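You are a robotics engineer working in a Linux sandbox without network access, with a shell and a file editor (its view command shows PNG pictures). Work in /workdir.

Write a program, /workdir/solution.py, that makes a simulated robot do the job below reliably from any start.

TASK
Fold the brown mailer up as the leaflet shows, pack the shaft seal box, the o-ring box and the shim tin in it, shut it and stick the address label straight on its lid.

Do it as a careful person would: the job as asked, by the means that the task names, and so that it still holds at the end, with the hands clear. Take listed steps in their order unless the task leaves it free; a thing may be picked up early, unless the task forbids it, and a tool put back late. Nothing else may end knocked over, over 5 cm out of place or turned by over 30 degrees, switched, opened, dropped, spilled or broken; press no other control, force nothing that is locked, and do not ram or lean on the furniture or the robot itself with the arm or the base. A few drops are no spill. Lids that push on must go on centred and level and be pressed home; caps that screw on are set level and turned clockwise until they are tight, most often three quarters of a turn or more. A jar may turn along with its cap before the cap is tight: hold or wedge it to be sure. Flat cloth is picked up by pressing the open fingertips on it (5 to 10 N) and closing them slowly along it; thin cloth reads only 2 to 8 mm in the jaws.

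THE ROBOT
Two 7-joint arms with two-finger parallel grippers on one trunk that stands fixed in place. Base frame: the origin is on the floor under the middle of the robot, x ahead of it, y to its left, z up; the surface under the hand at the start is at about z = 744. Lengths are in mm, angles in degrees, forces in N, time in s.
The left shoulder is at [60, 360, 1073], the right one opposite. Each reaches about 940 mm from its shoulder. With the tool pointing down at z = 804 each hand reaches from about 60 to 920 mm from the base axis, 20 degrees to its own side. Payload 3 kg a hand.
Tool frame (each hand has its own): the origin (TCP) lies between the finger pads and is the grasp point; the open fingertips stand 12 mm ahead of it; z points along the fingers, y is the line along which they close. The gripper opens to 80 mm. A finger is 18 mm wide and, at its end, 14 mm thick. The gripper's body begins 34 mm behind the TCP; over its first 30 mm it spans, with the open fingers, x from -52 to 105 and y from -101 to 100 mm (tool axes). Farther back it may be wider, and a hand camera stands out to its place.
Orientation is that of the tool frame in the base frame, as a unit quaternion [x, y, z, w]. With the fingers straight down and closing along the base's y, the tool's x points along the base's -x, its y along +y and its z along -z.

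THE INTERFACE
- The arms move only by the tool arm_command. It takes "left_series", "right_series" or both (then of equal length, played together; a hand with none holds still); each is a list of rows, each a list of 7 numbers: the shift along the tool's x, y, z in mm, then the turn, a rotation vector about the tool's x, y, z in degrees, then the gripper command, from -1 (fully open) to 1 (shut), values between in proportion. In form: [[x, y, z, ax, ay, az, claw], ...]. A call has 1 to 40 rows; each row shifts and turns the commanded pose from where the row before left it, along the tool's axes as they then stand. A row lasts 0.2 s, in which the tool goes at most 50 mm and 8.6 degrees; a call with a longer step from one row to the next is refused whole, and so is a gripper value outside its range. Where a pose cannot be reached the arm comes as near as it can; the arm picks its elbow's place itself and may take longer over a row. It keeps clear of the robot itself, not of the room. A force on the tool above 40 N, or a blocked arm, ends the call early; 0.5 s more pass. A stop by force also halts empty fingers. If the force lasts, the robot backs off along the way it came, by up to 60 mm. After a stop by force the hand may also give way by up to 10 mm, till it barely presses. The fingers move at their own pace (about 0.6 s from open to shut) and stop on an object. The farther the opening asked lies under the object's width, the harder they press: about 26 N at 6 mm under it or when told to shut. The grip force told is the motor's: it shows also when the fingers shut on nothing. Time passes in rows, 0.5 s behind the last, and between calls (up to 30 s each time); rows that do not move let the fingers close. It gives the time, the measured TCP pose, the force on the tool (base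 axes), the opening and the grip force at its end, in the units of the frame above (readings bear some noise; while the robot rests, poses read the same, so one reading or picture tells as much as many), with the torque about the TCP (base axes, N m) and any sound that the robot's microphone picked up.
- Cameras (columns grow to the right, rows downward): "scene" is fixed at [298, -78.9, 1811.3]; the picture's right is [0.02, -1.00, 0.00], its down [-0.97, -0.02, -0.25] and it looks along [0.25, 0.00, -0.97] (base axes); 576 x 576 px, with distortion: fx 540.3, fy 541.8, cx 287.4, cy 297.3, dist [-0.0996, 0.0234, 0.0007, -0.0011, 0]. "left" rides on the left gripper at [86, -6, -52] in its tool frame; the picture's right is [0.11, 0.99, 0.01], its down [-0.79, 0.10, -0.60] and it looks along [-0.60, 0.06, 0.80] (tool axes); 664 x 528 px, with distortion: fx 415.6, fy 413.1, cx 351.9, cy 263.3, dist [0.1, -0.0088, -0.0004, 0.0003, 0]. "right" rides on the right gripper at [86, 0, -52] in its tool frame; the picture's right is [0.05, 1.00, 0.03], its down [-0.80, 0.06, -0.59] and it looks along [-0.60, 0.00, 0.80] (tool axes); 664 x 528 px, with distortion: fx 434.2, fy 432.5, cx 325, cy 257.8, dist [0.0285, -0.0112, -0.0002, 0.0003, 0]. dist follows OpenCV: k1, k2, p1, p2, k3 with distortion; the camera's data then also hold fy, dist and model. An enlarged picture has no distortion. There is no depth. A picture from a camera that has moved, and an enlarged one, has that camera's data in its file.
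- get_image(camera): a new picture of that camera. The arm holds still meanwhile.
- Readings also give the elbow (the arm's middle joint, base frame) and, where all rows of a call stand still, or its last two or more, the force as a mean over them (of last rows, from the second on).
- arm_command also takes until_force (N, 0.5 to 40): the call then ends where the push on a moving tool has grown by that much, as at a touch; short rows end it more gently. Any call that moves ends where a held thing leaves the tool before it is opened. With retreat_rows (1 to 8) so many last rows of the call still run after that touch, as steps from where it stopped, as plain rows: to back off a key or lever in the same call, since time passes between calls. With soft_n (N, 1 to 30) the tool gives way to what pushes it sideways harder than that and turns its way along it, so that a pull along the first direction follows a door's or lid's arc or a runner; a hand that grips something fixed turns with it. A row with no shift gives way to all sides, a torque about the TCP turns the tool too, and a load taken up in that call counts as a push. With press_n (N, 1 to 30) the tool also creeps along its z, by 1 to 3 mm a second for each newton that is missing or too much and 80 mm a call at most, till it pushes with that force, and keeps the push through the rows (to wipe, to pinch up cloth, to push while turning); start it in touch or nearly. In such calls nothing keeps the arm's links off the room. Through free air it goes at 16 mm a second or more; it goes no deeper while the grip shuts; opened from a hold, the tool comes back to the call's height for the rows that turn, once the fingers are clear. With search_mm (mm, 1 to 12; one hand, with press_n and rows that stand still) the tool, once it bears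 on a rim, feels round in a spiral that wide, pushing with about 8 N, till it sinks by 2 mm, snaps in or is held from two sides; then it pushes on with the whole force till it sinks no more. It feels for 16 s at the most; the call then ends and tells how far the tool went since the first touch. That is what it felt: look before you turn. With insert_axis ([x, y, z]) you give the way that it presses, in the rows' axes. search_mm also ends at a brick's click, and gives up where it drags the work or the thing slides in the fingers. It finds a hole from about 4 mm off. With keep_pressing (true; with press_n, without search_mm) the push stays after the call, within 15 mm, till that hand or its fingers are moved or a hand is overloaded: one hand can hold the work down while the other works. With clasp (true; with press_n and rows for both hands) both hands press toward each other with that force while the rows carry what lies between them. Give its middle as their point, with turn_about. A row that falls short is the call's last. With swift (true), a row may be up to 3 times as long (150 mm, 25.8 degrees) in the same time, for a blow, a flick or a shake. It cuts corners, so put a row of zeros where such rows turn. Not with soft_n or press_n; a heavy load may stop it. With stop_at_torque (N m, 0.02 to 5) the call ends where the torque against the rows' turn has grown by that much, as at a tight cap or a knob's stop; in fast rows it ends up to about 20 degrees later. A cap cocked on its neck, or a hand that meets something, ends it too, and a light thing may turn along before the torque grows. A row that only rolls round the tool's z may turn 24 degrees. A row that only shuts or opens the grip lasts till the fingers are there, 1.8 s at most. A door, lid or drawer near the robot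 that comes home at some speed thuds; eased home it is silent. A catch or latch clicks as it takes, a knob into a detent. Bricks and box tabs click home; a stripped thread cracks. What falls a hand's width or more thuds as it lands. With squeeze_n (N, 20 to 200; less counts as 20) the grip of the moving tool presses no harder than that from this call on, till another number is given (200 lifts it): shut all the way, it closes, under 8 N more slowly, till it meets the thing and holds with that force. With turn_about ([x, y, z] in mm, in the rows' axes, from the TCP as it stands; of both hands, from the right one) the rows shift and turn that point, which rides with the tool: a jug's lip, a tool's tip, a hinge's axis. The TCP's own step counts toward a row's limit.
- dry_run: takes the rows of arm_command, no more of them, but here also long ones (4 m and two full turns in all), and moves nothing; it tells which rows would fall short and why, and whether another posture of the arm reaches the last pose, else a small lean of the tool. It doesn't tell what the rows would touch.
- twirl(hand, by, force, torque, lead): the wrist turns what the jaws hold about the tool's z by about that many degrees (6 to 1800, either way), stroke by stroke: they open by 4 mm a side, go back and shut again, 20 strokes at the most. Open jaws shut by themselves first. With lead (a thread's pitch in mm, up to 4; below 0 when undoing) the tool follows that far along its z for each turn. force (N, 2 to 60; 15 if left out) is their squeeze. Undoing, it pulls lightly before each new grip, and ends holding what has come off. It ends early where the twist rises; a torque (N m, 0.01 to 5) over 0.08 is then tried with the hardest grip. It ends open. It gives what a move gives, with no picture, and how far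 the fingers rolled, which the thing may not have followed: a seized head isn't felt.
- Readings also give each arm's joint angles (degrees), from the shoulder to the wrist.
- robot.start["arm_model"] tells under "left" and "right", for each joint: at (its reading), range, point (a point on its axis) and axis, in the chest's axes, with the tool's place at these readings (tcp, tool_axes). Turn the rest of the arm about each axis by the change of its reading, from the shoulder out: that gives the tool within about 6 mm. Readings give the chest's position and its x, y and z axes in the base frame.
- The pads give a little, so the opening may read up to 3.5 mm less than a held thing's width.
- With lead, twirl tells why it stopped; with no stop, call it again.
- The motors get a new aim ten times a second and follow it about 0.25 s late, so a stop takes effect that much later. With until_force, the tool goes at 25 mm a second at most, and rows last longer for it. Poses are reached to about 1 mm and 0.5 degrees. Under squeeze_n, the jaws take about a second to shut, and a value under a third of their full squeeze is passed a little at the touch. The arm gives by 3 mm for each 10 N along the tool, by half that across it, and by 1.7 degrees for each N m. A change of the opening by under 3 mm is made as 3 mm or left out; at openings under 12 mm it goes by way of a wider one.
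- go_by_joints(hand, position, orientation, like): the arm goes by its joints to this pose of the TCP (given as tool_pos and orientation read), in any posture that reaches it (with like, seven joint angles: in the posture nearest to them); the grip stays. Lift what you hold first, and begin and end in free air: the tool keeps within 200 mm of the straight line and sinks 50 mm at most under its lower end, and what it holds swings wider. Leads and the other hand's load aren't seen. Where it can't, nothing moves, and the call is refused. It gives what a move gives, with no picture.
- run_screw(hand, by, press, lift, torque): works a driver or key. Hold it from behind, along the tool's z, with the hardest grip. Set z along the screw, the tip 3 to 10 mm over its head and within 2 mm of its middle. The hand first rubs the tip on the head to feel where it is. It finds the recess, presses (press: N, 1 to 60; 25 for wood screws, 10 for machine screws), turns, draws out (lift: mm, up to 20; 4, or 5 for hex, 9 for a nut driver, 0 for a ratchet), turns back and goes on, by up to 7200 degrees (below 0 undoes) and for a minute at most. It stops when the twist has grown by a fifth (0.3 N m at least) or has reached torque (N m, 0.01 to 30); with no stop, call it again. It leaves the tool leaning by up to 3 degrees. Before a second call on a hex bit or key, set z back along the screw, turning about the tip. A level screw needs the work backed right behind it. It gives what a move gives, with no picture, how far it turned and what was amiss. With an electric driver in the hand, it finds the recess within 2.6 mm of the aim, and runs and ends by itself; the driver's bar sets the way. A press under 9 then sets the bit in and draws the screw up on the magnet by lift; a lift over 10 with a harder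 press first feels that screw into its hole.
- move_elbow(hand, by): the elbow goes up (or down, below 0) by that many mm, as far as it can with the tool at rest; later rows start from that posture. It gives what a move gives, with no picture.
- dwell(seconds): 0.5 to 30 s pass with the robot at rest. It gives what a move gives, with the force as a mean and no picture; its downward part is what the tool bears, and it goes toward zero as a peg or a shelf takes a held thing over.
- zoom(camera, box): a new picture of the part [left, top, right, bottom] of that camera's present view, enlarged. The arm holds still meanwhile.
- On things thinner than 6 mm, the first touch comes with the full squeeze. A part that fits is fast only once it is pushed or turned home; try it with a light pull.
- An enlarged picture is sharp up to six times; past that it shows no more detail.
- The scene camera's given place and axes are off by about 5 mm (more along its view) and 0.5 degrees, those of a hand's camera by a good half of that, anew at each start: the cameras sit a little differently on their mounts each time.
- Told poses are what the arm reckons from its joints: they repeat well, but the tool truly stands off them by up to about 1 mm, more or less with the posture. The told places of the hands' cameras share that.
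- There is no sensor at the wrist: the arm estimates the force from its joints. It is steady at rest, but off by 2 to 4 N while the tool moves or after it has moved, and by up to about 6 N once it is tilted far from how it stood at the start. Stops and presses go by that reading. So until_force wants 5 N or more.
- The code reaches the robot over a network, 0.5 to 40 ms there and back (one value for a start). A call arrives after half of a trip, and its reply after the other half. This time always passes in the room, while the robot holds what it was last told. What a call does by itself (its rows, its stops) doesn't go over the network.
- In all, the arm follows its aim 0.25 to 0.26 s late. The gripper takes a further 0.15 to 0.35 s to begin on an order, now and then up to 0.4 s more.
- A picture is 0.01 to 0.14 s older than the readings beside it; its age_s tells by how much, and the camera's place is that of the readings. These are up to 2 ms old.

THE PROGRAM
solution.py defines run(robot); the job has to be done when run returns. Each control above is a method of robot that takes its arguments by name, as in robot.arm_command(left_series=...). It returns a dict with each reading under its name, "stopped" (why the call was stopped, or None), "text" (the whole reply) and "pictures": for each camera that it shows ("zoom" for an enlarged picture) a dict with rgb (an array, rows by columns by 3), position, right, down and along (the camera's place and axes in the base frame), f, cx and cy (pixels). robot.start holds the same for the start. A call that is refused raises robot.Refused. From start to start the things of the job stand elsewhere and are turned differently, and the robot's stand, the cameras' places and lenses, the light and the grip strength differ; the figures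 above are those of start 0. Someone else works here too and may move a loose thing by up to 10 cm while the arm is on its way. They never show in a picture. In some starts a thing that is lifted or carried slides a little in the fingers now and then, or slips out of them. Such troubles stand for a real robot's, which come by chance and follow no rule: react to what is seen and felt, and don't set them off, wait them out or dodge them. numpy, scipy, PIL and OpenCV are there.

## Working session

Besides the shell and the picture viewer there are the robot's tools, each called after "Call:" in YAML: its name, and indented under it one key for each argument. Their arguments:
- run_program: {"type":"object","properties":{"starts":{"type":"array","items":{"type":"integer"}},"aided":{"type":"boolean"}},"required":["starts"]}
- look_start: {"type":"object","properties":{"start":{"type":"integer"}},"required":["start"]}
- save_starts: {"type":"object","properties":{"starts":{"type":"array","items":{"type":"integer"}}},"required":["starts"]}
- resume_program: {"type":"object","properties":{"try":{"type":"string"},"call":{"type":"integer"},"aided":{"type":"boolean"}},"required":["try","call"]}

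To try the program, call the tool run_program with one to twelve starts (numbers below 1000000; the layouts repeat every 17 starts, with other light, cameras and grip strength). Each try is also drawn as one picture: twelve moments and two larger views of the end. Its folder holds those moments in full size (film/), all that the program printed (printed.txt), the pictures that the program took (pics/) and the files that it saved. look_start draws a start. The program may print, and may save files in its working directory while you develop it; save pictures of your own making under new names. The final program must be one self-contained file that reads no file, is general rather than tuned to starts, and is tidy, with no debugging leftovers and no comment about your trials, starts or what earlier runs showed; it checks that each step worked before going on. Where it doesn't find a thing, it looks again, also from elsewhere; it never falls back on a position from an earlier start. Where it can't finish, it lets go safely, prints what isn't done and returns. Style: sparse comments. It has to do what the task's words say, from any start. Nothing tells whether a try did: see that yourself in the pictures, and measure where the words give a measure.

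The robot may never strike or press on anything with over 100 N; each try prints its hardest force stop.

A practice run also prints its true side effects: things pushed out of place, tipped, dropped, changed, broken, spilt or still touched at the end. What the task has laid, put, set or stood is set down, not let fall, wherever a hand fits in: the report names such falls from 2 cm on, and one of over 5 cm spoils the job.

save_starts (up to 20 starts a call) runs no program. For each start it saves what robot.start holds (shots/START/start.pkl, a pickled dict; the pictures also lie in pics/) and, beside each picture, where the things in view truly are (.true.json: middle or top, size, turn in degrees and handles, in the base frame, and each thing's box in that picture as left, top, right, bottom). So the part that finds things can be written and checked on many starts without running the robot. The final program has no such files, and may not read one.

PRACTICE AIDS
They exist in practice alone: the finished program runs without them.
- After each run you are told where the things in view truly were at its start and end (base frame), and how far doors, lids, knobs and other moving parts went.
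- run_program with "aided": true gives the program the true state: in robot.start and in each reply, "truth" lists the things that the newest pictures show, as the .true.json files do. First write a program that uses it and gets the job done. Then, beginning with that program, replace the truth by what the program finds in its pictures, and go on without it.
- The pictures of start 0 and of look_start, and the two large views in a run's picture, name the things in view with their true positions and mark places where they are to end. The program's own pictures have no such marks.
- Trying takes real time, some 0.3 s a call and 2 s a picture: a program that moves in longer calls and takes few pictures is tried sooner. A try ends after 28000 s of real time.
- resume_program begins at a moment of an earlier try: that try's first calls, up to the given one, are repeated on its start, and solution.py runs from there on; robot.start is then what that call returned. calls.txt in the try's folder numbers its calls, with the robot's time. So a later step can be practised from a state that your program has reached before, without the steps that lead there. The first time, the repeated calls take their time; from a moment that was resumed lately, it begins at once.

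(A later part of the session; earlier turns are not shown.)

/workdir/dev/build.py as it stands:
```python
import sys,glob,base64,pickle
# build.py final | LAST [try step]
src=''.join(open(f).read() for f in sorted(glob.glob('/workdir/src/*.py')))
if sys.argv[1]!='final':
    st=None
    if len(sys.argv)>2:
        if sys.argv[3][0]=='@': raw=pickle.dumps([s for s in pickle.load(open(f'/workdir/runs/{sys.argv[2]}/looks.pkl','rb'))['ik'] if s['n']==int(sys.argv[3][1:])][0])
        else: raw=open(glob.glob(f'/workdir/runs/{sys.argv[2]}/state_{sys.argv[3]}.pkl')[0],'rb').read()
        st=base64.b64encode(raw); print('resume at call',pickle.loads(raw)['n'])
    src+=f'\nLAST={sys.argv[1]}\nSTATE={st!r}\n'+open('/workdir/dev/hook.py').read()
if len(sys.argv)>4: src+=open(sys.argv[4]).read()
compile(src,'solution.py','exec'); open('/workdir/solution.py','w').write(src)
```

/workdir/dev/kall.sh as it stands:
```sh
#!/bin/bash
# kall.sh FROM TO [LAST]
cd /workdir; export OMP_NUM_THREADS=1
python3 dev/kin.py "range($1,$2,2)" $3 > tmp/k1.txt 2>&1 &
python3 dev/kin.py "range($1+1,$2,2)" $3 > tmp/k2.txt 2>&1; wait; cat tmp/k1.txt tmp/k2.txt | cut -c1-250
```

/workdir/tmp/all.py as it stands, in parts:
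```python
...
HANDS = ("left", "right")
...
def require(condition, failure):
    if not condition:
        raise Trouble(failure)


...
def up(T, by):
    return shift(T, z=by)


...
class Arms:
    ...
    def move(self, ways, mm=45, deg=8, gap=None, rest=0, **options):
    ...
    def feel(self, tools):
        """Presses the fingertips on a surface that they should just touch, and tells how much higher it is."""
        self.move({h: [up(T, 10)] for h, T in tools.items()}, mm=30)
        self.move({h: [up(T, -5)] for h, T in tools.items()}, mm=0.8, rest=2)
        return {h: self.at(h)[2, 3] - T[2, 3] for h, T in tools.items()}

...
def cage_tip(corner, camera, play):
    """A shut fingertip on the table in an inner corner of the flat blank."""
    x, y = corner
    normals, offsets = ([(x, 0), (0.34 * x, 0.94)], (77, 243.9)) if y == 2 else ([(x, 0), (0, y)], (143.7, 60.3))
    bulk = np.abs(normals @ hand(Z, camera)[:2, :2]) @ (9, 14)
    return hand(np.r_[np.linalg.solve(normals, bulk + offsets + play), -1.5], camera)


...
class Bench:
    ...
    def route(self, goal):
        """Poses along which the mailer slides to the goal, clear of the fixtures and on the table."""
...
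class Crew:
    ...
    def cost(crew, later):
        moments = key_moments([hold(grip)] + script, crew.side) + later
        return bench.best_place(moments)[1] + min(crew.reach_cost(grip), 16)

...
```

```bash
cd /workdir && dev/ed <<'EOF'
@@@
        count = np.argmax(np.r_[cost, np.inf] > max(16, min(cost[0] + 4, 25)))
        return count - 0.1 * cost[:max(count, 1)].mean(), count
===
        count = np.argmax(np.r_[cost, np.inf] > max(16, cost[0] + 4))
        return count - 0.1 * cost[:count].mean() - 3 * max(0, cost[0] - 21) - 200 * (count < 2), count
@@@
    (_, count), tips = max(options, key=lambda option: option[0])
    require(count > 1, "there is no way to slide the blank")

    def at(frames, play, height):
        return {h: up(np.reshape(frames, (-1, 4, 4)) @ cage_tip(*tips[h], play), height + felt[h]) for h in HANDS}

    felt = dict.fromkeys(HANDS, 0)
===
    (score, count), tips = max(options, key=lambda option: option[0])
    require(score > -150, "there is no way to slide the blank")

    def at(frames, play, height):
        frames = np.reshape(frames, (-1, 4, 4))
        return {h: up(frames @ cage_tip(*tips[h], play), height + bench.felt.get(h, 0)) for h in HANDS}

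@@@
    felt = arms.feel({h: T[0] for h, T in at(bench.M, 7, 0).items()})
    felt = {h: min(rise, 1.5) if rise > -2.5 else 1 for h, rise in felt.items()}  # a tip may be past the table's edge
    arms.move(at(bench.M, 7, 1.3), mm=3, rest=1)
    arms.move(at([bench.M, *route[1:count]], 2, 1.3), mm=5, deg=2)
    bench.M = route[count - 1]
    arms.move(at(bench.M, 6, 2), mm=3)
===
    if unfelt := {h: T[0] for h, T in at(bench.M, 7, 0).items() if h not in bench.felt}:
        # A tip that is far off has come down on the card or past the table's edge.
        bench.felt.update({h: rise for h, rise in arms.feel(unfelt).items() if abs(rise) < 1.8})
    arms.move(at(bench.M, 7, 8), mm=20)
    arms.move(at(bench.M, 7, 0.6), mm=2, rest=1)
    stations = [bench.M, *route[1:count]]
    for i in range(0, count, 4):
        arms.move(at(stations[i:i + 4], 2, 0.6), mm=5, deg=2)
        bench.M = stations[i:i + 4][-1]
        if any(arms.at(h)[2, 3] > arms.aim[h][2, 3] + 1.6 for h in HANDS):  # a tip has ridden up on the card
            break
    arms.move(at(bench.M, 6, 4), mm=3)
@@@
        self.z, self.M, self.table = 744.0, None, None
===
        self.z, self.M, self.table = 744.0, None, None
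        self.felt = {}  # how much higher than z each hand feels the table
EOF
python3 dev/build.py 1 && sed -n 1,60p dev/hook.py | cut -c1-200; cat dev/fake.py | cut -c1-200 | head -40
```

```text
# ======== development hook ========
import builtins, pickle, base64, traceback, time as _time
np.set_printoptions(precision=1, suppress=True, linewidth=250)
_log = open('log.txt', 'w'); _moves = open('moves.txt', 'w')
def print(*a):
    import sys
    if str(a[0]).startswith('Trying'): a = ('  #%d !!' % R.n, a[0].split(': ',1)[1], *[f.name for f in traceback.extract_tb(sys.exc_info()[2])][2:-2])
    if str(a[0]).startswith('Not done'): a = ('NOT DONE',)
    builtins.print(*a, file=_log, flush=True)
    if '!!' in str(a[0]):
        FAILS.append(1)
        if len(FAILS) >= MAXFAIL: raise SystemExit
FAILS = []; MAXFAIL = 6
TN = {'front':'front wall','back':'back wall','lid':'lid','tuck':'tuck flap'}; SN = {'front':'F','back':'B','lid':'L','tuck':'T'}
for _s,_n in ((1,'right'),(-1,'left')):
    for a,b,c in (('front ear','front ear','fe'),('back ear','back ear','be'),('wing','lid wing','w'),('side','outer wall','s'),('rim','wall top','r'),('liner','inner wall','i')):
        TN[a,_s] = _n+' '+b; SN[a,_s] = c+_n[0].upper()
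class Proxy:
    def __init__(s, robot):
        s.r = robot; s.start = dict(robot.start); s.Refused = robot.Refused; s.n = 0; s.truth = {}; s.t = 0; s.eat(robot.start)
    def eat(s, r):
        t = r.get('truth') or []
        for x in (t['things'] if isinstance(t, dict) else t): s.truth[x['name']] = {**x, 'n': s.n}
        s.t = r.get('time', s.t)
    def __getattr__(s, name):
        def call(**k):
            r = getattr(s.r, name)(**k); s.n += 1; s.eat(r)
            if r.get('heard') and 'click' not in r['heard']: print('  #%d heard' % s.n, r['heard'])
            if r.get('stopped'): print('  #%d STOP' % s.n, r['stopped'].replace('stopped in ','').replace('the force on the tool passed its limit at ','').split('(the readings')[0].split(';')[0][:100]
            if 'out of reach' in r['text'] and name != 'move_elbow': print('  #%d SHORT' % s.n, [(h, I(r[h+'_joint angles']), r['text'].split(h+' hand out of reach')[1].split('\n')[0].split('(',1)[-1]
            if 'left_tool_pos' in r:
                Mi = np.eye(4) if B.M is None else inv(B.M); o = ''
                for h in HANDS:
                    T = pose(r[h+'_tool_pos'], Rotation.from_quat(r[h+'_orientation']).as_matrix())
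                    o += ' %s%s f%s g%.0f j%.0f' % (h[0].upper() if h+'_series' in k or k.get('hand')==h else h[0], I(apply(Mi@T, 12*Z)), I(Mi[:3,:3]@r[h+'_ft_force']), r[h+'_grip_width'], B.arms.chai
                m = s.truth.get('brown mailer'); f = s.folds(s.n)
                if m and m['n']==s.n: o += ' M%s/%.0f t%s' % (I(apply(Mi, m['centre'])), wrap(m['yaw']+yaw_of(Mi)), m['tilt'])
                last = getattr(s, 'last', None) if 'last' in s.__dict__ else {}
                o += ' ' + ' '.join('%s%.0f' % (SN[k], v) for k, v in f.items() if abs(v-last.get(k,0)) > 1.5)
                s.last = {**last, **{k:v for k,v in f.items() if abs(v-last.get(k,0)) > 1.5}}
                builtins.print('#%d %s%s' % (s.n, '' if name=='arm_command' else name, o), file=_moves, flush=True)
            return r
        return call
    def folds(s, since):
        return {k: s.truth['brown mailer '+v]['now'] for k, v in TN.items() if s.truth.get('brown mailer '+v, {'n':-9})['n'] >= since}
def I(v): return '(' + ','.join('%.0f' % x for x in v) + ')'
def say(w, *keys):
    A = B.arms; Mi = inv(B.M); f = R.folds(R.n)
    print(w, *['%s%s f%s g%.1f' % (h[0], apply(Mi@A.at(h), 12*Z), I(Mi[:3,:3]@A.reading[h+'_ft_force']), A.width(h)) for h in HANDS if h in keys], *['%s%.1f' % (SN[k], v) for k, v in f.items() if SN[k
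def PM(M): return I([*M[:2,3], yaw_of(M)])
LOOKS = []; VIEWS = []
def wrap_method(cls, name):
    def deco(f):
        old = getattr(cls, name); setattr(cls, name, lambda self, *a, **k: f(old, self, *a, **k))
    return deco
@wrap_method(Bench, 'view')
def _(old, b, *a, **k):
    v = old(b, *a, **k); v.n = R.n; VIEWS.append(dict(n=R.n, camera=v.camera, mount=b.mounts[v.camera], white=b.white[v.camera], balls=v.balls, truth={k:t for k,t in R.truth.items() if not k.startswit
exec(open('/workdir/dev/vt.py').read())
import json,os
class Fake:
    class Refused(Exception): pass
def truth_of(i):
    T={}
    for j in (i,i+17,i+34):
        for f in glob.glob(f'/workdir/shots/{j}/pics/*.true.json'): T.update({t['name']:t for t in json.load(open(f))['things']})
    return T
def bench_of(i,seed=0):
    r=Fake(); r.start=pickle.load(open(f'/workdir/shots/{i}/start.pkl','rb')); r.get_image=lambda camera:r.start
    b=Bench(r); T=truth_of(i); m=T['brown mailer']; b.M=level(*m['centre'],m['yaw']); b.z=b.arms.table=m['centre'][2]-1.5
    w=b.view('scene'); b.bare=[type('V',(),dict(rgb=0,sample=lambda s,i,p:np.ones(p.shape),sees=lambda s,p:p[...,1]<600,covered=lambda s,k,p,t:False))()]; b.table=find_table(w,b.z); free=468
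    if seed:
        rng=np.random.default_rng(seed*17+i); run=[r for r in sorted(glob.glob('/workdir/runs/09[05]*')) if int(r.split('start')[1])%17==i and os.path.exists(r+'/state_1.pkl')][0]
        tb=pickle.load(open(run+'/state_1.pkl','rb'))['table']; b.table=level(*tb[:2,3],b.z,yaw_of(tb))@level(rng.normal(0,2),0,0,rng.normal(0,.5))
        free=[470,471,457,470,463,470,455,467,461,462,460,458,458,470,450,457,482][i]+rng.normal(0,3); b.M=b.M@level(*rng.normal(0,1,2),0,rng.normal(0,.3))
    y=[-205,19,-18,-126,-133,-40,-208,-47,123,78,20,41,-14,-104,44,-43,-69][i]; Tl=b.table @ pose((free,y,0), rot(Y, -54)) @ pose(165 * X)
    b.arms.fixtures.update(leaflet=(block(330, 500, -300, 0, 200), Tl), wall=(block(40, 2400, 0, 600, 400), b.table @ pose((b.depth(Tl[:3, 3]) + 130) * X)))
    for p in b.parts: t=T[p.name]; p.T=level(*t['centre'][:2],b.z,t['yaw']); p.size=np.array(t['size'])
    t=T['address label']; b.label.T=level(*t['centre'],t['yaw']); b.note_feeder(); b.first_places=[p.T for p in b.parts]
    return b
P=lambda M:'(%.0f,%.0f,%.0f)'%(M[0,3],M[1,3],yaw_of(M))
```

```bash
cd /workdir && export OMP_NUM_THREADS=1 && for x in 349 325; do PRE="
_bo=bench_of
def bench_of(i,s=0):
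    b=_bo(i,s); b.M=level($x,-17,b.z+1.5,-80)
    for p,xy in zip(b.parts,((419,499),(721,560),(619,521))): p.T=level(*xy,b.z,0)
    return b
" python3 dev/kin.py "[20]" 1 2>&1 | cut -c1-400 & done; wait; time dev/kall.sh 17 34 1
```

```text
20 t122 e14 JJ.0.1
    sl lT(-160,-81,60) z(0,0) q(-53,49,80,165,-87,48,27) M(349,-17,-80)
20 t121 e14 JJ.0.1
    sl lT(-160,-81,60) z(0,0) q(-52,47,81,168,-87,46,31) M(325,-17,-80)
17 t125 e8 JJ.0.1a
19 t108 e12 J.0.1
21 t117 e13 JJ.0.1
23 t110 e11 JJ.0.1
25 t139 e10 J.0.1 c135(418,14,-74)aa
27 t111 e10 JJ.0.1
29 t126 e11 JJ.0.1a
31 t124 e9 JJ.0.1a
33 t125 e8 JJ.0.1a
18 t168 e12 J.0.1aaa
    sl l(-166,-81,41) z(0,0) q(-87,38,66,161,-88,34,17) M(400,163,-105)
20 t234 e19 JJ.0.1aaa
    sl r(164,-75,40) z(0,0) q(-63,34,68,161,-82,32,72) M(385,-45,-80)
22 t167 e19 JJ.0.1aaa
    sl r(159,-80,40) z(0,0) q(-69,40,68,160,-86,36,-21) M(407,-74,-80)
24 t133 e11 JJ.0.1a
26 t135 e14 J.0.1a r5 label6l(-164,-83,14)r(159,80,14) 
28 t114 e9 JJ.0.1
30 t132 e8 JJ.0.1a r5 label13l(-160,81,10)r(165,-84,11) 
32 t108 e10 J.0.1
real	1m39.248s
user	3m6.705s
sys	0m0.476s
```

Call:
run_program:
  starts: [510003,4049,510005,510001,510020,510009]
  aided: true

```text
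start 510003: the program ran to its end; ended at 317 s after 199 calls; force stops 2, the hardest at 40 N; side effects: none; picture: runs/110_start510003/film.png
truly, at the start (base frame, mm): brown mailer middle [557.0, -10.0, 749.0], turned 43.0 degrees; shaft seal box middle [350.0, 300.0, 757.0], turned 125.0 degrees; brown mailer inside top [555.0, -7.0, 751.0], turned 43.0 degrees; o-ring box middle [479.0, 342.0, 757.0], turned 1.0 degrees; shim tin middle [562.0, 287.0, 757.0], turned 91.0 degrees; address label middle [513.0, -346.0, 823.0], turned -117.0 degrees; brown mailer right lid wing middle [513.0, 194.0, 749.0], turned to 0.0 degrees (shut 90.0, open 0.0); mailer leaflet middle [840.0, -211.0, 881.0], turned -95.0 degrees; brown mailer front wall middle [619.0, -76.0, 749.0], turned to 0.0 degrees (shut 90.0, open 0.0); brown mailer tuck flap middle [378.0, 184.0, 749.0], turned to -0.0 degrees (shut 90.0, open 0.0); brown mailer right back ear middle [582.0, 134.0, 749.0], turned to 0.0 degrees (shut 90.0, open 0.0); brown mailer left front ear middle [533.0, -154.0, 749.0], turned to -0.0 degrees (shut 90.0, open 0.0); brown mailer lid middle [436.0, 122.0, 749.0], turned to -0.0 degrees (shut 90.0, open 0.0); label feeder middle [549.0, -364.0, 785.0], turned -117.0 degrees; brown mailer right front ear middle [703.0, 3.0, 749.0], turned to -0.0 degrees (shut 90.0, open 0.0); brown mailer left outer wall middle [466.0, -95.0, 749.0], turned to -0.0 degrees (shut 90.0, open 0.0)
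truly, at the end (base frame, mm): brown mailer middle [364.0, -69.0, 749.0], turned -86.0 degrees; shaft seal box middle [461.0, 500.0, 757.0], turned 124.0 degrees; brown mailer inside top [368.0, -69.0, 751.0], turned -86.0 degrees; o-ring box middle [720.0, 560.0, 757.0], turned 1.0 degrees; shim tin middle [618.0, 522.0, 757.0], turned 91.0 degrees; address label middle [513.0, -346.0, 823.0], turned -117.0 degrees; label feeder middle [549.0, -364.0, 785.0], turned -117.0 degrees; brown mailer right inner wall middle [380.0, -263.0, 750.0], turned to -0.0 degrees (shut 90.0, open 0.0); brown mailer left inner wall middle [349.0, 124.0, 751.0], turned to 0.1 degrees (shut 90.0, open 0.0); brown mailer right wall top middle [377.0, -229.0, 750.0], turned to -0.0 degrees (shut 90.0, open 0.0); brown mailer left back ear middle [444.0, 54.0, 750.0], turned to 1.3 degrees (shut 90.0, open 0.0); brown mailer left wall top middle [352.0, 90.0, 750.0], turned to -0.0 degrees (shut 90.0, open 0.0); brown mailer right back ear middle [462.0, -178.0, 749.0], turned to 0.1 degrees (shut 90.0, open 0.0); brown mailer right front ear middle [307.0, -190.0, 778.0], turned to 0.0 degrees (shut 90.0, open 0.0); brown mailer right outer wall middle [374.0, -194.0, 749.0], turned to 0.2 degrees (shut 90.0, open 0.0); brown mailer left lid wing middle [536.0, 50.0, 750.0], turned to 1.1 degrees (shut 90.0, open 0.0)
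truly, parts that move: brown mailer right lid wing turns from 90 (shut) to 0 (open) degrees: 0 at the start, 0 to 0.1 on the way, 0.1 at the end; brown mailer front wall turns from 90 (shut) to 0 (open) degrees: 0 at the start, 0 to 127.8 on the way, 74.4 at the end; brown mailer tuck flap turns from 90 (shut) to 0 (open) degrees: -0 at the start, -0 to -0 on the way, 0 at the end; brown mailer right back ear turns from 90 (shut) to 0 (open) degrees: 0 at the start, 0 to 0.1 on the way, 0.1 at the end; brown mailer left front ear turns from 90 (shut) to 0 (open) degrees: -0 at the start, -0 to 0.1 on the way, 0 at the end; brown mailer lid turns from 90 (shut) to 0 (open) degrees: -0 at the start, -0 to 0.1 on the way, 0.1 at the end; brown mailer right front ear turns from 90 (shut) to 0 (open) degrees: -0 at the start, -0 to -0 on the way, 0 at the end; brown mailer left outer wall turns from 90 (shut) to 0 (open) degrees: -0 at the start, -0 to 1.2 on the way, 0.7 at the end

start 4049: the program ran to its end; ended at 321 s after 202 calls; force stops 1, the hardest at 44 N; side effects: none; picture: runs/110_start4049/film.png
truly, at the start (base frame, mm): brown mailer middle [557.0, -10.0, 749.0], turned 43.0 degrees; shaft seal box middle [350.0, 300.0, 757.0], turned 125.0 degrees; brown mailer inside top [555.0, -7.0, 751.0], turned 43.0 degrees; o-ring box middle [479.0, 342.0, 757.0], turned 1.0 degrees; shim tin middle [562.0, 287.0, 757.0], turned 91.0 degrees; address label middle [513.0, -346.0, 823.0], turned -117.0 degrees; brown mailer right lid wing middle [513.0, 194.0, 749.0], turned to 0.0 degrees (shut 90.0, open 0.0); brown mailer tuck flap middle [378.0, 184.0, 749.0], turned to -0.0 degrees (shut 90.0, open 0.0); brown mailer lid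 middle [436.0, 122.0, 749.0], turned to -0.0 degrees (shut 90.0, open 0.0); brown mailer right back ear middle [582.0, 134.0, 749.0], turned to 0.0 degrees (shut 90.0, open 0.0); brown mailer left front ear middle [533.0, -154.0, 749.0], turned to -0.0 degrees (shut 90.0, open 0.0); brown mailer back wall middle [496.0, 57.0, 749.0], turned to -0.0 degrees (shut 90.0, open 0.0); brown mailer left wall top middle [440.0, -119.0, 749.0], turned to 0.0 degrees (shut 90.0, open 0.0); brown mailer left outer wall middle [466.0, -95.0, 749.0], turned to -0.0 degrees (shut 90.0, open 0.0); brown mailer left inner wall middle [415.0, -142.0, 749.0], turned to 0.0 degrees (shut 90.0, open 0.0); label feeder middle [549.0, -364.0, 785.0], turned -117.0 degrees
truly, at the end (base frame, mm): brown mailer middle [368.0, -65.0, 749.0], turned -85.0 degrees; shaft seal box middle [721.0, 560.0, 757.0], turned 124.0 degrees; brown mailer inside top [372.0, -65.0, 751.0], turned -85.0 degrees; o-ring box middle [459.0, 502.0, 757.0], turned 1.0 degrees; shim tin middle [619.0, 521.0, 757.0], turned 91.0 degrees; address label middle [513.0, -346.0, 823.0], turned -117.0 degrees; label feeder middle [549.0, -364.0, 785.0], turned -117.0 degrees; brown mailer right inner wall middle [385.0, -259.0, 749.0], turned to 0.0 degrees (shut 90.0, open 0.0); brown mailer left inner wall middle [351.0, 128.0, 750.0], turned to 0.0 degrees (shut 90.0, open 0.0); brown mailer right wall top middle [382.0, -225.0, 749.0], turned to -0.0 degrees (shut 90.0, open 0.0); brown mailer left back ear middle [446.0, 58.0, 750.0], turned to 0.5 degrees (shut 90.0, open 0.0); brown mailer left wall top middle [354.0, 94.0, 750.0], turned to -0.2 degrees (shut 90.0, open 0.0); brown mailer right front ear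 middle [311.0, -187.0, 778.0], turned to 0.0 degrees (shut 90.0, open 0.0); brown mailer right back ear middle [467.0, -173.0, 749.0], turned to 0.0 degrees (shut 90.0, open 0.0); brown mailer right outer wall middle [379.0, -190.0, 749.0], turned to 0.0 degrees (shut 90.0, open 0.0); brown mailer left lid wing middle [538.0, 56.0, 750.0], turned to 0.4 degrees (shut 90.0, open 0.0)
truly, parts that move: brown mailer right lid wing turns from 90 (shut) to 0 (open) degrees: 0 at the start, 0 to 0.1 on the way, 0 at the end; brown mailer tuck flap turns from 90 (shut) to 0 (open) degrees: -0 at the start, -0 to -0 on the way, 0 at the end; brown mailer lid turns from 90 (shut) to 0 (open) degrees: -0 at the start, -0 to 0.1 on the way, 0 at the end; brown mailer right back ear turns from 90 (shut) to 0 (open) degrees: 0 at the start, 0 to 0 on the way, 0 at the end; brown mailer left front ear turns from 90 (shut) to 0 (open) degrees: -0 at the start, -0 to 0.2 on the way, 0.2 at the end; brown mailer back wall turns from 90 (shut) to 0 (open) degrees: -0 at the start, -0.1 to 0.5 on the way, -0 at the end; brown mailer left wall top turns from 90 (shut) to 0 (open) degrees: 0 at the start, -0.2 to 0 on the way, -0.2 at the end; brown mailer left outer wall turns from 90 (shut) to 0 (open) degrees: -0 at the start, -0 to 0.5 on the way, 0.5 at the end

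start 510005: the program ran to its end; ended at 239 s after 148 calls; force stops 0; side effects: none; picture: runs/110_start510005/film.png
truly, at the start (base frame, mm): brown mailer middle [452.0, -5.0, 744.0], turned -112.0 degrees; shaft seal box middle [406.0, 226.0, 751.0], turned -11.0 degrees; brown mailer inside top [456.0, -6.0, 745.0], turned -112.0 degrees; o-ring box middle [679.0, 152.0, 751.0], turned -105.0 degrees; shim tin middle [357.0, 166.0, 751.0], turned 19.0 degrees; address label middle [581.0, -270.0, 817.0], turned -96.0 degrees; brown mailer right back ear middle [491.0, -146.0, 744.0], turned to 0.0 degrees (shut 90.0, open 0.0); label feeder middle [621.0, -275.0, 780.0], turned -96.0 degrees; brown mailer right wall top middle [392.0, -153.0, 744.0], turned to 0.0 degrees (shut 90.0, open 0.0); brown mailer right inner wall middle [379.0, -184.0, 744.0], turned to 0.0 degrees (shut 90.0, open 0.0); brown mailer right outer wall middle [405.0, -120.0, 744.0], turned to -0.0 degrees (shut 90.0, open 0.0); brown mailer right lid wing middle [579.0, -170.0, 744.0], turned to 0.0 degrees (shut 90.0, open 0.0); brown mailer back wall middle [536.0, -39.0, 744.0], turned to -0.0 degrees (shut 90.0, open 0.0); brown mailer lid middle [618.0, -73.0, 744.0], turned to -0.0 degrees (shut 90.0, open 0.0); brown mailer right front ear middle [326.0, -78.0, 744.0], turned to -0.0 degrees (shut 90.0, open 0.0); brown mailer left inner wall middle [526.0, 175.0, 744.0], turned to 0.0 degrees (shut 90.0, open 0.0)
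truly, at the end (base frame, mm): brown mailer middle [416.0, -68.0, 744.0], turned -80.0 degrees; shaft seal box middle [440.0, 519.0, 751.0], turned -11.0 degrees; brown mailer inside top [420.0, -67.0, 745.0], turned -80.0 degrees; o-ring box middle [680.0, 559.0, 751.0], turned -105.0 degrees; shim tin middle [540.0, 501.0, 751.0], turned 19.0 degrees; address label middle [581.0, -270.0, 817.0], turned -96.0 degrees; brown mailer right inner wall middle [451.0, -259.0, 744.0], turned to -0.0 degrees (shut 90.0, open 0.0); label feeder middle [621.0, -275.0, 780.0], turned -96.0 degrees; brown mailer right front ear middle [370.0, -194.0, 773.0], turned to 0.0 degrees (shut 90.0, open 0.0); brown mailer right wall top middle [444.0, -225.0, 744.0], turned to -0.0 degrees (shut 90.0, open 0.0); brown mailer left inner wall middle [381.0, 123.0, 745.0], turned to 0.0 degrees (shut 90.0, open 0.0); brown mailer right outer wall middle [438.0, -191.0, 744.0], turned to 0.1 degrees (shut 90.0, open 0.0); brown mailer left wall top middle [388.0, 90.0, 744.0], turned to 0.1 degrees (shut 90.0, open 0.0); brown mailer left back ear middle [483.0, 63.0, 744.0], turned to 1.4 degrees (shut 90.0, open 0.0); brown mailer left outer wall middle [394.0, 55.0, 744.0], turned to 0.6 degrees (shut 90.0, open 0.0); brown mailer right back ear middle [524.0, -166.0, 744.0], turned to 0.2 degrees (shut 90.0, open 0.0)
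truly, parts that move: brown mailer right back ear turns from 90 (shut) to 0 (open) degrees: 0 at the start, 0 to 0.2 on the way, 0.2 at the end; brown mailer right wall top turns from 90 (shut) to 0 (open) degrees: 0 at the start, 0 to 0 on the way, -0 at the end; brown mailer right inner wall turns from 90 (shut) to 0 (open) degrees: 0 at the start, 0 to 0 on the way, -0 at the end; brown mailer right outer wall turns from 90 (shut) to 0 (open) degrees: -0 at the start, -0 to 0.1 on the way, 0.1 at the end; brown mailer right lid wing turns from 90 (shut) to 0 (open) degrees: 0 at the start, 0 to 0.1 on the way, 0.1 at the end; brown mailer back wall turns from 90 (shut) to 0 (open) degrees: -0 at the start, -0.1 to -0 on the way, 0 at the end; brown mailer lid turns from 90 (shut) to 0 (open) degrees: -0 at the start, -0 to -0 on the way, -0 at the end; brown mailer right front ear turns from 90 (shut) to 0 (open) degrees: -0 at the start, -0 to -0 on the way, 0 at the end

start 510001: the program ran to its end; ended at 202 s after 130 calls; force stops 0; side effects: none; picture: runs/110_start510001/film.png
truly, at the start (base frame, mm): brown mailer middle [491.0, 109.0, 738.0], turned -174.0 degrees; shaft seal box middle [460.0, 314.0, 746.0], turned 170.0 degrees; brown mailer inside top [492.0, 105.0, 740.0], turned -174.0 degrees; o-ring box middle [638.0, 330.0, 746.0], turned -61.0 degrees; shim tin middle [386.0, 312.0, 746.0], turned -145.0 degrees; address label middle [342.0, -312.0, 812.0], turned -103.0 degrees; brown mailer left lid wing middle [615.0, -59.0, 738.0], turned to 0.0 degrees (shut 90.0, open 0.0); mailer leaflet middle [875.0, -53.0, 870.0], turned -98.0 degrees; brown mailer left back ear middle [616.0, 33.0, 738.0], turned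 to 0.0 degrees (shut 90.0, open 0.0); brown mailer lid middle [511.0, -70.0, 738.0], turned to -0.0 degrees (shut 90.0, open 0.0); brown mailer back wall middle [501.0, 19.0, 738.0], turned to -0.0 degrees (shut 90.0, open 0.0); brown mailer left wall top middle [650.0, 126.0, 738.0], turned to 0.0 degrees (shut 90.0, open 0.0); brown mailer left outer wall middle [615.0, 122.0, 738.0], turned to -0.0 degrees (shut 90.0, open 0.0); brown mailer tuck flap middle [520.0, -154.0, 738.0], turned to -0.0 degrees (shut 90.0, open 0.0); brown mailer left inner wall middle [684.0, 130.0, 738.0], turned to 0.0 degrees (shut 90.0, open 0.0); brown mailer front wall middle [481.0, 198.0, 738.0], turned to 0.0 degrees (shut 90.0, open 0.0)
truly, at the end (base frame, mm): brown mailer middle [491.0, 110.0, 739.0], turned -174.0 degrees; shaft seal box middle [460.0, 314.0, 746.0], turned 170.0 degrees; brown mailer inside top [492.0, 106.0, 740.0], turned -174.0 degrees; o-ring box middle [638.0, 330.0, 746.0], turned -61.0 degrees; shim tin middle [386.0, 312.0, 746.0], turned -145.0 degrees; label feeder middle [382.0, -321.0, 774.0], turned -103.0 degrees; brown mailer tuck flap middle [520.0, -153.0, 739.0], turned to -0.0 degrees (shut 90.0, open 0.0); brown mailer right lid wing middle [406.0, -81.0, 739.0], turned to 0.0 degrees (shut 90.0, open 0.0); brown mailer lid middle [511.0, -69.0, 739.0], turned to 0.0 degrees (shut 90.0, open 0.0); brown mailer front wall middle [482.0, 199.0, 739.0], turned to -0.0 degrees (shut 90.0, open 0.0); brown mailer right front ear middle [366.0, 186.0, 739.0], turned to 0.0 degrees (shut 90.0, open 0.0); brown mailer left front ear middle [597.0, 211.0, 739.0], turned to 0.0 degrees (shut 90.0, open 0.0); brown mailer left lid wing middle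 [616.0, -58.0, 739.0], turned to 0.0 degrees (shut 90.0, open 0.0); brown mailer right back ear middle [385.0, 9.0, 739.0], turned to 0.0 degrees (shut 90.0, open 0.0); brown mailer back wall middle [501.0, 20.0, 738.0], turned to -0.0 degrees (shut 90.0, open 0.0); brown mailer right outer wall middle [367.0, 96.0, 739.0], turned to 0.0 degrees (shut 90.0, open 0.0)
truly, parts that move: brown mailer left lid wing turns from 90 (shut) to 0 (open) degrees: 0 at the start, 0 to 0 on the way, 0 at the end; brown mailer left back ear turns from 90 (shut) to 0 (open) degrees: 0 at the start, 0 to 0 on the way, 0 at the end; brown mailer lid turns from 90 (shut) to 0 (open) degrees: -0 at the start, -0 to -0 on the way, 0 at the end; brown mailer back wall turns from 90 (shut) to 0 (open) degrees: -0 at the start, -0 to -0 on the way, -0 at the end; brown mailer left wall top turns from 90 (shut) to 0 (open) degrees: 0 at the start, 0 to 0 on the way, -0 at the end; brown mailer left outer wall turns from 90 (shut) to 0 (open) degrees: -0 at the start, -0 to -0 on the way, 0 at the end; brown mailer tuck flap turns from 90 (shut) to 0 (open) degrees: -0 at the start, -0 to -0 on the way, -0 at the end; brown mailer left inner wall turns from 90 (shut) to 0 (open) degrees: 0 at the start, 0 to 0 on the way, 0 at the end

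start 510020: the program ran to its end; ended at 318 s after 202 calls; force stops 2, the hardest at 42 N; side effects: none; picture: runs/110_start510020/film.png
truly, at the start (base frame, mm): brown mailer middle [557.0, -10.0, 749.0], turned 43.0 degrees; shaft seal box middle [350.0, 300.0, 757.0], turned 124.0 degrees; brown mailer inside top [555.0, -7.0, 751.0], turned 43.0 degrees; o-ring box middle [480.0, 341.0, 757.0], turned 1.0 degrees; shim tin middle [562.0, 287.0, 757.0], turned 91.0 degrees; address label middle [513.0, -346.0, 823.0], turned -117.0 degrees; mailer leaflet middle [840.0, -211.0, 881.0], turned -95.0 degrees; brown mailer left front ear middle [533.0, -155.0, 749.0], turned to -0.0 degrees (shut 90.0, open 0.0); brown mailer front wall middle [619.0, -77.0, 749.0], turned to 0.0 degrees (shut 90.0, open 0.0); label feeder middle [549.0, -364.0, 785.0], turned -117.0 degrees; brown mailer left outer wall middle [466.0, -95.0, 749.0], turned to -0.0 degrees (shut 90.0, open 0.0); brown mailer left wall top middle [440.0, -119.0, 749.0], turned to 0.0 degrees (shut 90.0, open 0.0); brown mailer right front ear middle [703.0, 3.0, 749.0], turned to -0.0 degrees (shut 90.0, open 0.0); brown mailer left inner wall middle [415.0, -142.0, 749.0], turned to 0.0 degrees (shut 90.0, open 0.0); brown mailer right lid wing middle [513.0, 194.0, 749.0], turned to 0.0 degrees (shut 90.0, open 0.0); brown mailer right outer wall middle [649.0, 74.0, 749.0], turned to -0.0 degrees (shut 90.0, open 0.0)
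truly, at the end (base frame, mm): brown mailer middle [366.0, -65.0, 749.0], turned -83.0 degrees; shaft seal box middle [740.0, 581.0, 757.0], turned 124.0 degrees; brown mailer inside top [370.0, -65.0, 751.0], turned -83.0 degrees; o-ring box middle [400.0, 560.0, 757.0], turned 1.0 degrees; shim tin middle [640.0, 522.0, 757.0], turned 91.0 degrees; address label middle [513.0, -346.0, 823.0], turned -117.0 degrees; label feeder middle [549.0, -364.0, 785.0], turned -117.0 degrees; brown mailer right inner wall middle [391.0, -258.0, 749.0], turned to 0.0 degrees (shut 90.0, open 0.0); brown mailer right wall top middle [386.0, -224.0, 749.0], turned to 0.0 degrees (shut 90.0, open 0.0); brown mailer left inner wall middle [342.0, 127.0, 751.0], turned to -0.0 degrees (shut 90.0, open 0.0); brown mailer left back ear middle [440.0, 61.0, 750.0], turned to 0.9 degrees (shut 90.0, open 0.0); brown mailer right front ear middle [314.0, -189.0, 779.0], turned to 0.0 degrees (shut 90.0, open 0.0); brown mailer left wall top middle [346.0, 93.0, 750.0], turned to 0.0 degrees (shut 90.0, open 0.0); brown mailer right outer wall middle [382.0, -189.0, 749.0], turned to -0.0 degrees (shut 90.0, open 0.0); brown mailer left lid wing middle [532.0, 62.0, 750.0], turned to 0.9 degrees (shut 90.0, open 0.0); brown mailer right back ear middle [469.0, -169.0, 749.0], turned to 0.0 degrees (shut 90.0, open 0.0)
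truly, parts that move: brown mailer left front ear turns from 90 (shut) to 0 (open) degrees: -0 at the start, -0 to -0 on the way, 0 at the end; brown mailer front wall turns from 90 (shut) to 0 (open) degrees: 0 at the start, 0 to 128.2 on the way, 74.7 at the end; brown mailer left outer wall turns from 90 (shut) to 0 (open) degrees: -0 at the start, -0.1 to 0.9 on the way, 0.7 at the end; brown mailer left wall top turns from 90 (shut) to 0 (open) degrees: 0 at the start, 0 to 0 on the way, 0 at the end; brown mailer right front ear turns from 90 (shut) to 0 (open) degrees: -0 at the start, -0 to -0 on the way, 0 at the end; brown mailer left inner wall turns from 90 (shut) to 0 (open) degrees: 0 at the start, 0 to 0 on the way, -0 at the end; brown mailer right lid wing turns from 90 (shut) to 0 (open) degrees: 0 at the start, 0 to 0.2 on the way, 0.2 at the end; brown mailer right outer wall turns from 90 (shut) to 0 (open) degrees: -0 at the start, -0 to 0.1 on the way, -0 at the end

start 510009: the program ran to its end; ended at 175 s after 109 calls; force stops 0; side effects: none; picture: runs/110_start510009/film.png
truly, at the start (base frame, mm): brown mailer middle [428.0, 21.0, 747.0], turned -133.0 degrees; shaft seal box middle [662.0, 98.0, 755.0], turned -39.0 degrees; brown mailer inside top [431.0, 19.0, 749.0], turned -133.0 degrees; o-ring box middle [685.0, 197.0, 754.0], turned 125.0 degrees; shim tin middle [495.0, 338.0, 754.0], turned -146.0 degrees; address label middle [561.0, -312.0, 821.0], turned -131.0 degrees; brown mailer left inner wall middle [559.0, 164.0, 747.0], turned to 0.0 degrees (shut 90.0, open 0.0); brown mailer left wall top middle [536.0, 139.0, 747.0], turned to 0.0 degrees (shut 90.0, open 0.0); brown mailer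 lid middle [560.0, -100.0, 747.0], turned to -0.0 degrees (shut 90.0, open 0.0); brown mailer right lid wing middle [489.0, -178.0, 747.0], turned to 0.0 degrees (shut 90.0, open 0.0); brown mailer back wall middle [495.0, -40.0, 747.0], turned to -0.0 degrees (shut 90.0, open 0.0); brown mailer tuck flap middle [623.0, -158.0, 747.0], turned to -0.0 degrees (shut 90.0, open 0.0); brown mailer right back ear middle [415.0, -124.0, 747.0], turned to 0.0 degrees (shut 90.0, open 0.0); brown mailer left outer wall middle [513.0, 113.0, 747.0], turned to -0.0 degrees (shut 90.0, open 0.0); brown mailer left front ear middle [441.0, 167.0, 747.0], turned to -0.0 degrees (shut 90.0, open 0.0); label feeder middle [592.0, -338.0, 783.0], turned -131.0 degrees
truly, at the end (base frame, mm): brown mailer middle [387.0, -66.0, 747.0], turned -99.0 degrees; shaft seal box middle [662.0, 98.0, 755.0], turned -39.0 degrees; brown mailer inside top [391.0, -66.0, 749.0], turned -99.0 degrees; o-ring box middle [685.0, 197.0, 754.0], turned 125.0 degrees; shim tin middle [495.0, 338.0, 754.0], turned -146.0 degrees; address label middle [561.0, -312.0, 821.0], turned -131.0 degrees; label feeder middle [592.0, -338.0, 783.0], turned -131.0 degrees; brown mailer left inner wall middle [416.0, 126.0, 748.0], turned to 0.0 degrees (shut 90.0, open 0.0); brown mailer left wall top middle [411.0, 92.0, 748.0], turned to 0.1 degrees (shut 90.0, open 0.0); brown mailer right inner wall middle [358.0, -258.0, 747.0], turned to -0.1 degrees (shut 90.0, open 0.0); brown mailer left front ear middle [338.0, 59.0, 776.0], turned to 0.4 degrees (shut 90.0, open 0.0); brown mailer right back ear middle [458.0, -194.0, 747.0], turned to 0.4 degrees (shut 90.0, open 0.0); brown mailer right wall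 top middle [363.0, -224.0, 747.0], turned to -0.1 degrees (shut 90.0, open 0.0); brown mailer left outer wall middle [405.0, 58.0, 747.0], turned to 0.6 degrees (shut 90.0, open 0.0); brown mailer right lid wing middle [549.0, -197.0, 747.0], turned to 0.4 degrees (shut 90.0, open 0.0); brown mailer left back ear middle [492.0, 36.0, 748.0], turned to 1.3 degrees (shut 90.0, open 0.0)
truly, parts that move: brown mailer left inner wall turns from 90 (shut) to 0 (open) degrees: 0 at the start, 0 to 0 on the way, 0 at the end; brown mailer left wall top turns from 90 (shut) to 0 (open) degrees: 0 at the start, 0 to 0.1 on the way, 0.1 at the end; brown mailer lid turns from 90 (shut) to 0 (open) degrees: -0 at the start, -0 to -0 on the way, 0 at the end; brown mailer right lid wing turns from 90 (shut) to 0 (open) degrees: 0 at the start, 0 to 0.4 on the way, 0.4 at the end; brown mailer back wall turns from 90 (shut) to 0 (open) degrees: -0 at the start, -0 to -0 on the way, -0 at the end; brown mailer tuck flap turns from 90 (shut) to 0 (open) degrees: -0 at the start, -0 to -0 on the way, -0 at the end; brown mailer right back ear turns from 90 (shut) to 0 (open) degrees: 0 at the start, 0 to 0.4 on the way, 0.4 at the end; brown mailer left outer wall turns from 90 (shut) to 0 (open) degrees: -0 at the start, -0 to 2.3 on the way, 0.6 at the end
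```

```bash
cd /workdir && cut -c1-260 runs/110_start510001/log.txt; for r in 510003 4049 510020 510005 510009; do echo == $r; grep -E "STOP|feel|SHORT|!!|slide|heard" runs/110_start$r/log.txt | cut -c1-220; done
```

```text
[0] #0 t0 
  #40 feel 0.1 z737.1/737.5
  #42 !! the views of the blank do not agree calibrate
  #84 feel 0.1 z737.2/737.5
  #86 !! the views of the blank do not agree calibrate
  #126 feel 0.2 z737.2/737.5
  #128 !! the views of the blank do not agree calibrate
NOT DONE
end #130 t202 cpu 12 real 159
== 510003
  #45 feel -0.4 z748.4/747.5
  #103 feel 0.2 0.4 z748.0/747.5
  #106 STOP row 3 (left hand): 40 N 
  #132 STOP row 9 (left hand): 40 N 
== 4049
  #47 feel -0.2 z748.4/747.5
  #105 feel 0.4 0.1 z748.2/747.5
  #183 STOP row 2 (left hand): 44 N 
== 510020
  #43 feel 0.6 z747.4/747.5
  #105 feel 0.3 0.0 z748.0/747.5
  #132 STOP row 10 (left hand): 42 N 
  #181 STOP row 5 (right hand): 40 N 
== 510005
  #46 feel 0.2 z742.2/742.5
  #102 feel 0.1 0.0 z742.4/742.5
== 510009
  #43 feel -0.8 z746.5/745.5
  #61 feel 0.1 0.2 z745.7/745.5
```

View /workdir/runs/110_start510001/film.png

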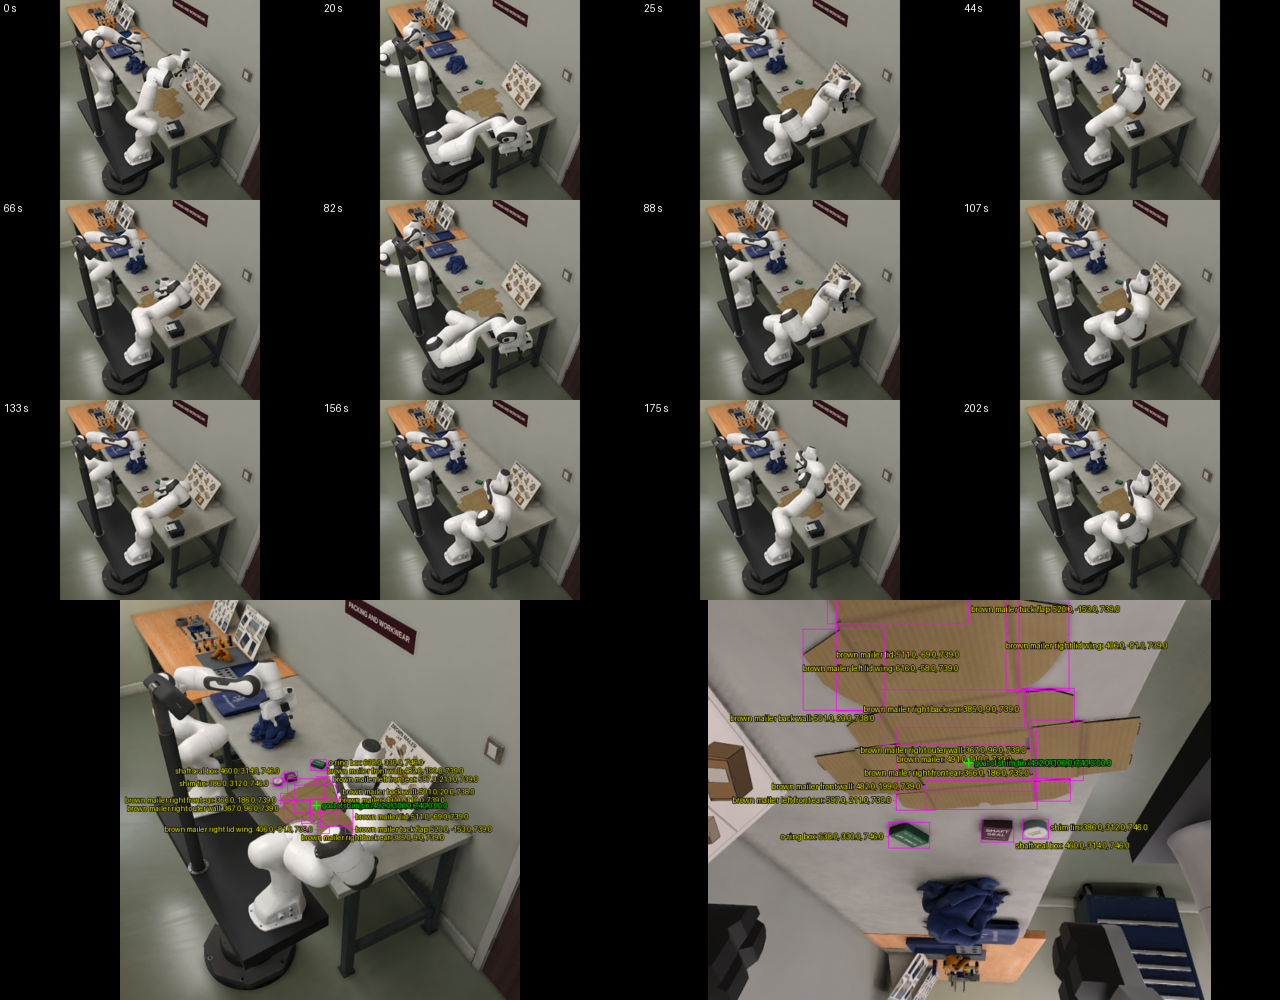

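```bash
cd /workdir && cat dev/vt.py | cut -c1-240; ls runs/110_start510001 | head -20; grep -n "^def fit" -A75 src/c_vision.py
```

```text
import sys,pickle,glob,time
src=''.join(open(f).read() for f in sorted(glob.glob('/workdir/src/*.py')))
exec(compile(src,'/workdir/tmp/all.py','exec')); open('/workdir/tmp/all.py','w').write(src)
np.set_printoptions(precision=1,suppress=True,linewidth=220)
def overlay(v,body,col=(0,0,255),im=None,vis=True):
    if im is None: im=np.clip(v.rgb*130,0,255).astype(np.uint8)[...,::-1].copy()
    i,p,o=v.contour(body)
    if vis and len(p): p=p[~v.covered(body,p+0.5*o)]
    for u in v.project(p): cv2.circle(im,(int(u[0]*16),int(u[1]*16)),14,col,-1,cv2.LINE_AA,4)
    return im
def sheet(ims,cols,w,f='/workdir/tmp/a.png'):
    ims=[cv2.resize(i,(w,int(i.shape[0]*w/i.shape[1])),interpolation=cv2.INTER_AREA) for i in ims]; h=max(i.shape[0] for i in ims)
    ims=[np.vstack([i,np.zeros((h-i.shape[0],w,3),np.uint8)]) for i in ims]
    while len(ims)%cols: ims.append(0*ims[0])
    cv2.imwrite(f,np.vstack([np.hstack(ims[r:r+cols]) for r in range(0,len(ims),cols)]))
import json
def run_views(run):
    d=pickle.load(open(f'/workdir/runs/{run}/looks.pkl','rb'))
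    fs=sorted((f for f in glob.glob(f'/workdir/runs/{run}/pics/*.png') if '/000_' not in f), key=lambda f:int(f.split('/')[-1].split('_')[0]))
    fs=fs[len(fs)-len(d['views']):]
    class L(dict):
        def __missing__(s,n):
            for v,f in zip(d['views'],fs):
                if v['n']==n:
                    p=json.load(open(f[:-3]+'json')); p['rgb']=cv2.imread(f)[...,::-1]
                    w=View(v['camera'],p,v['mount'],v['balls']); w.rgb/=v['white']; w.file=f; w.n=n; w.truth=v.get('truth'); return w
    return L(),d
def state(run,i): return pickle.load(open(f'/workdir/runs/{run}/state_{i}.pkl','rb'))
calls.txt
film
film.png
log.txt
looks.pkl
moves.txt
pics
printed.txt
solution.py
state_0.pkl
124:def fit(views, colour, build, guess, spread, reaches=(12, 6, 3, 2), behind=(), mounts=None):
125-    """Moves the body build(x) onto its outline in the views.
126-
127-    Gives x, the share of the outline that was found where it should be, and the outline's seen points.
128-    With mounts(x), the cameras' own offsets are fitted too.
129-    """
130-    guess, spread = np.array(guess, float), np.array(spread, float)
131-    images = [colour(view.rgb) for view in views]
132-
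133-    def cameras(x):
134-        return [view.told @ nudge(mounts(x)[view.camera]) if mounts else view.C for view in views]
135-
136-    def scaled(body):
137-        return np.array([T * np.r_[slab.corners.max(0) - slab.corners.min(0), 1] for slab, T in body])
138-
139-    def residuals(x):
140-        frames = scaled(build(x))
141-        return np.concatenate([np.einsum("ni,nij,nj->n", plane @ inv(C), frames[index], local)
142-                               for C, (index, local, plane) in zip(cameras(x), marks)])
143-
144-    x = guess.copy()
145-    for reach in reaches:
146-        body, marks, strength, noise = build(x), [], [], []
147-        inverse = np.linalg.inv(scaled(body))
148-        for view, image, view.C in zip(views, images, cameras(x)):
149-            index, points, out, offset, drop, pixel = view.edges(body, image, reach, behind)
150-            local = np.einsum("nij,nj->ni", inverse[index], np.c_[points, np.ones(len(points))])
151-            marks.append((index, local, np.c_[out, -(out * points).sum(1) - offset] @ view.C))
152-            strength.append(np.clip((drop - 0.1) / 0.2, 0, 1))
153-            noise.append(0.5 + 0.5 * pixel)
154-        strength, noise = np.concatenate(strength), np.concatenate(noise)
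155-        if len(noise) < 12:
156-            return guess, 0.0, 0
157-        r = residuals(x)
158-        J = np.transpose([(residuals(x + 0.01 * e) - r) / 0.01 for e in np.eye(len(x))])
159-        change = np.zeros(len(x))
160-        for scale in (reach, reach / 2, reach / 4, reach / 4):
161-            w = strength / (2 * noise) ** 2 / (1 + ((r + J @ change) / np.maximum(scale, noise)) ** 2) ** 2
162-            change = np.linalg.solve(J.T * w @ J + np.diag(spread ** -2), (guess - x) / spread ** 2 - J.T * w @ r)
163-        x += change
164-    return x, np.mean((strength > 0.3) & (np.abs(r + J @ change) < 1 + noise)), len(noise)
165-
166-
167-def search(view, colour, body, around, span, yaws, mm, margin, count=1):
168-    """The likeliest level poses of a body within `span` of a point, with their scores, best first."""
169-    xs, ys = (np.arange(-v, v, mm) for v in span)
170-    rgb, seen = view.plan(pose(around), xs, ys)
171-    image = np.where(seen, colour(rgb) - 0.5, 0).astype(np.float32)
172-    eye, scores = view.C[:3, 3] - around, []
173-    for yaw in yaws:
174-        shadows = [apply(level(0, 0, 0, yaw) @ T, slab.corners) - eye for slab, T in body]
175-        shadows = [(eye - P * eye[2] / P[:, 2:])[:, [1, 0]] / mm for P in shadows]
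176-        n = int(np.abs(np.vstack(shadows)).max() + margin / mm) + 2
177-        mask = np.ones((2 * n + 1, 2 * n + 1), np.uint8)
178-        for P in shadows:
179-            cv2.fillConvexPoly(mask, cv2.convexHull(np.round(8 * (P + n)).astype(np.int32)), 0, shift=3)
180-        inside = cv2.dilate(mask, None) == 0
181-        ring = (mask > 0) & (cv2.distanceTransform(mask, cv2.DIST_L2, 3) <= margin / mm)
182-        scores.append(cv2.filter2D(image, -1, inside / inside.sum() - ring / ring.sum(),
183-                                   borderType=cv2.BORDER_CONSTANT))
184-    best, which, found = np.max(scores, 0), np.argmax(scores, 0), []
185-    for _ in range(count):
186-        i, j = np.unravel_index(best.argmax(), best.shape)
187-        found.append((float(best[i, j]), np.r_[around + [xs[i], ys[j], 0], yaws[which[i, j]]]))
188-        cv2.circle(best, (int(j), int(i)), int(30 / mm), -1, -1)
189-    return found
190-
191-
192-def find_table(view, z):
193-    """The table's frame, on its front edge with x pointing inward."""
194-    xs, ys, lines = np.arange(190, 520, 2), np.arange(-142, 560, 8), []
195-    for yaw in np.arange(-25, 25.1, 0.5):
196-        rgb, seen = view.plan(level(0, 0, z, yaw), xs, ys)
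197-        seen &= np.subtract.outer(xs * cs(yaw)[0], ys * cs(yaw)[1]) > 190
198-        shade = np.log(rgb) @ [[0.33, 2, 1], [0.33, -2, 1], [0.33, 0, -2]]
199-        rise = np.clip(shade[3:] - shade[:-3], -0.08, 0.08) * (seen[3:] & seen[:-3])[..., None]
```

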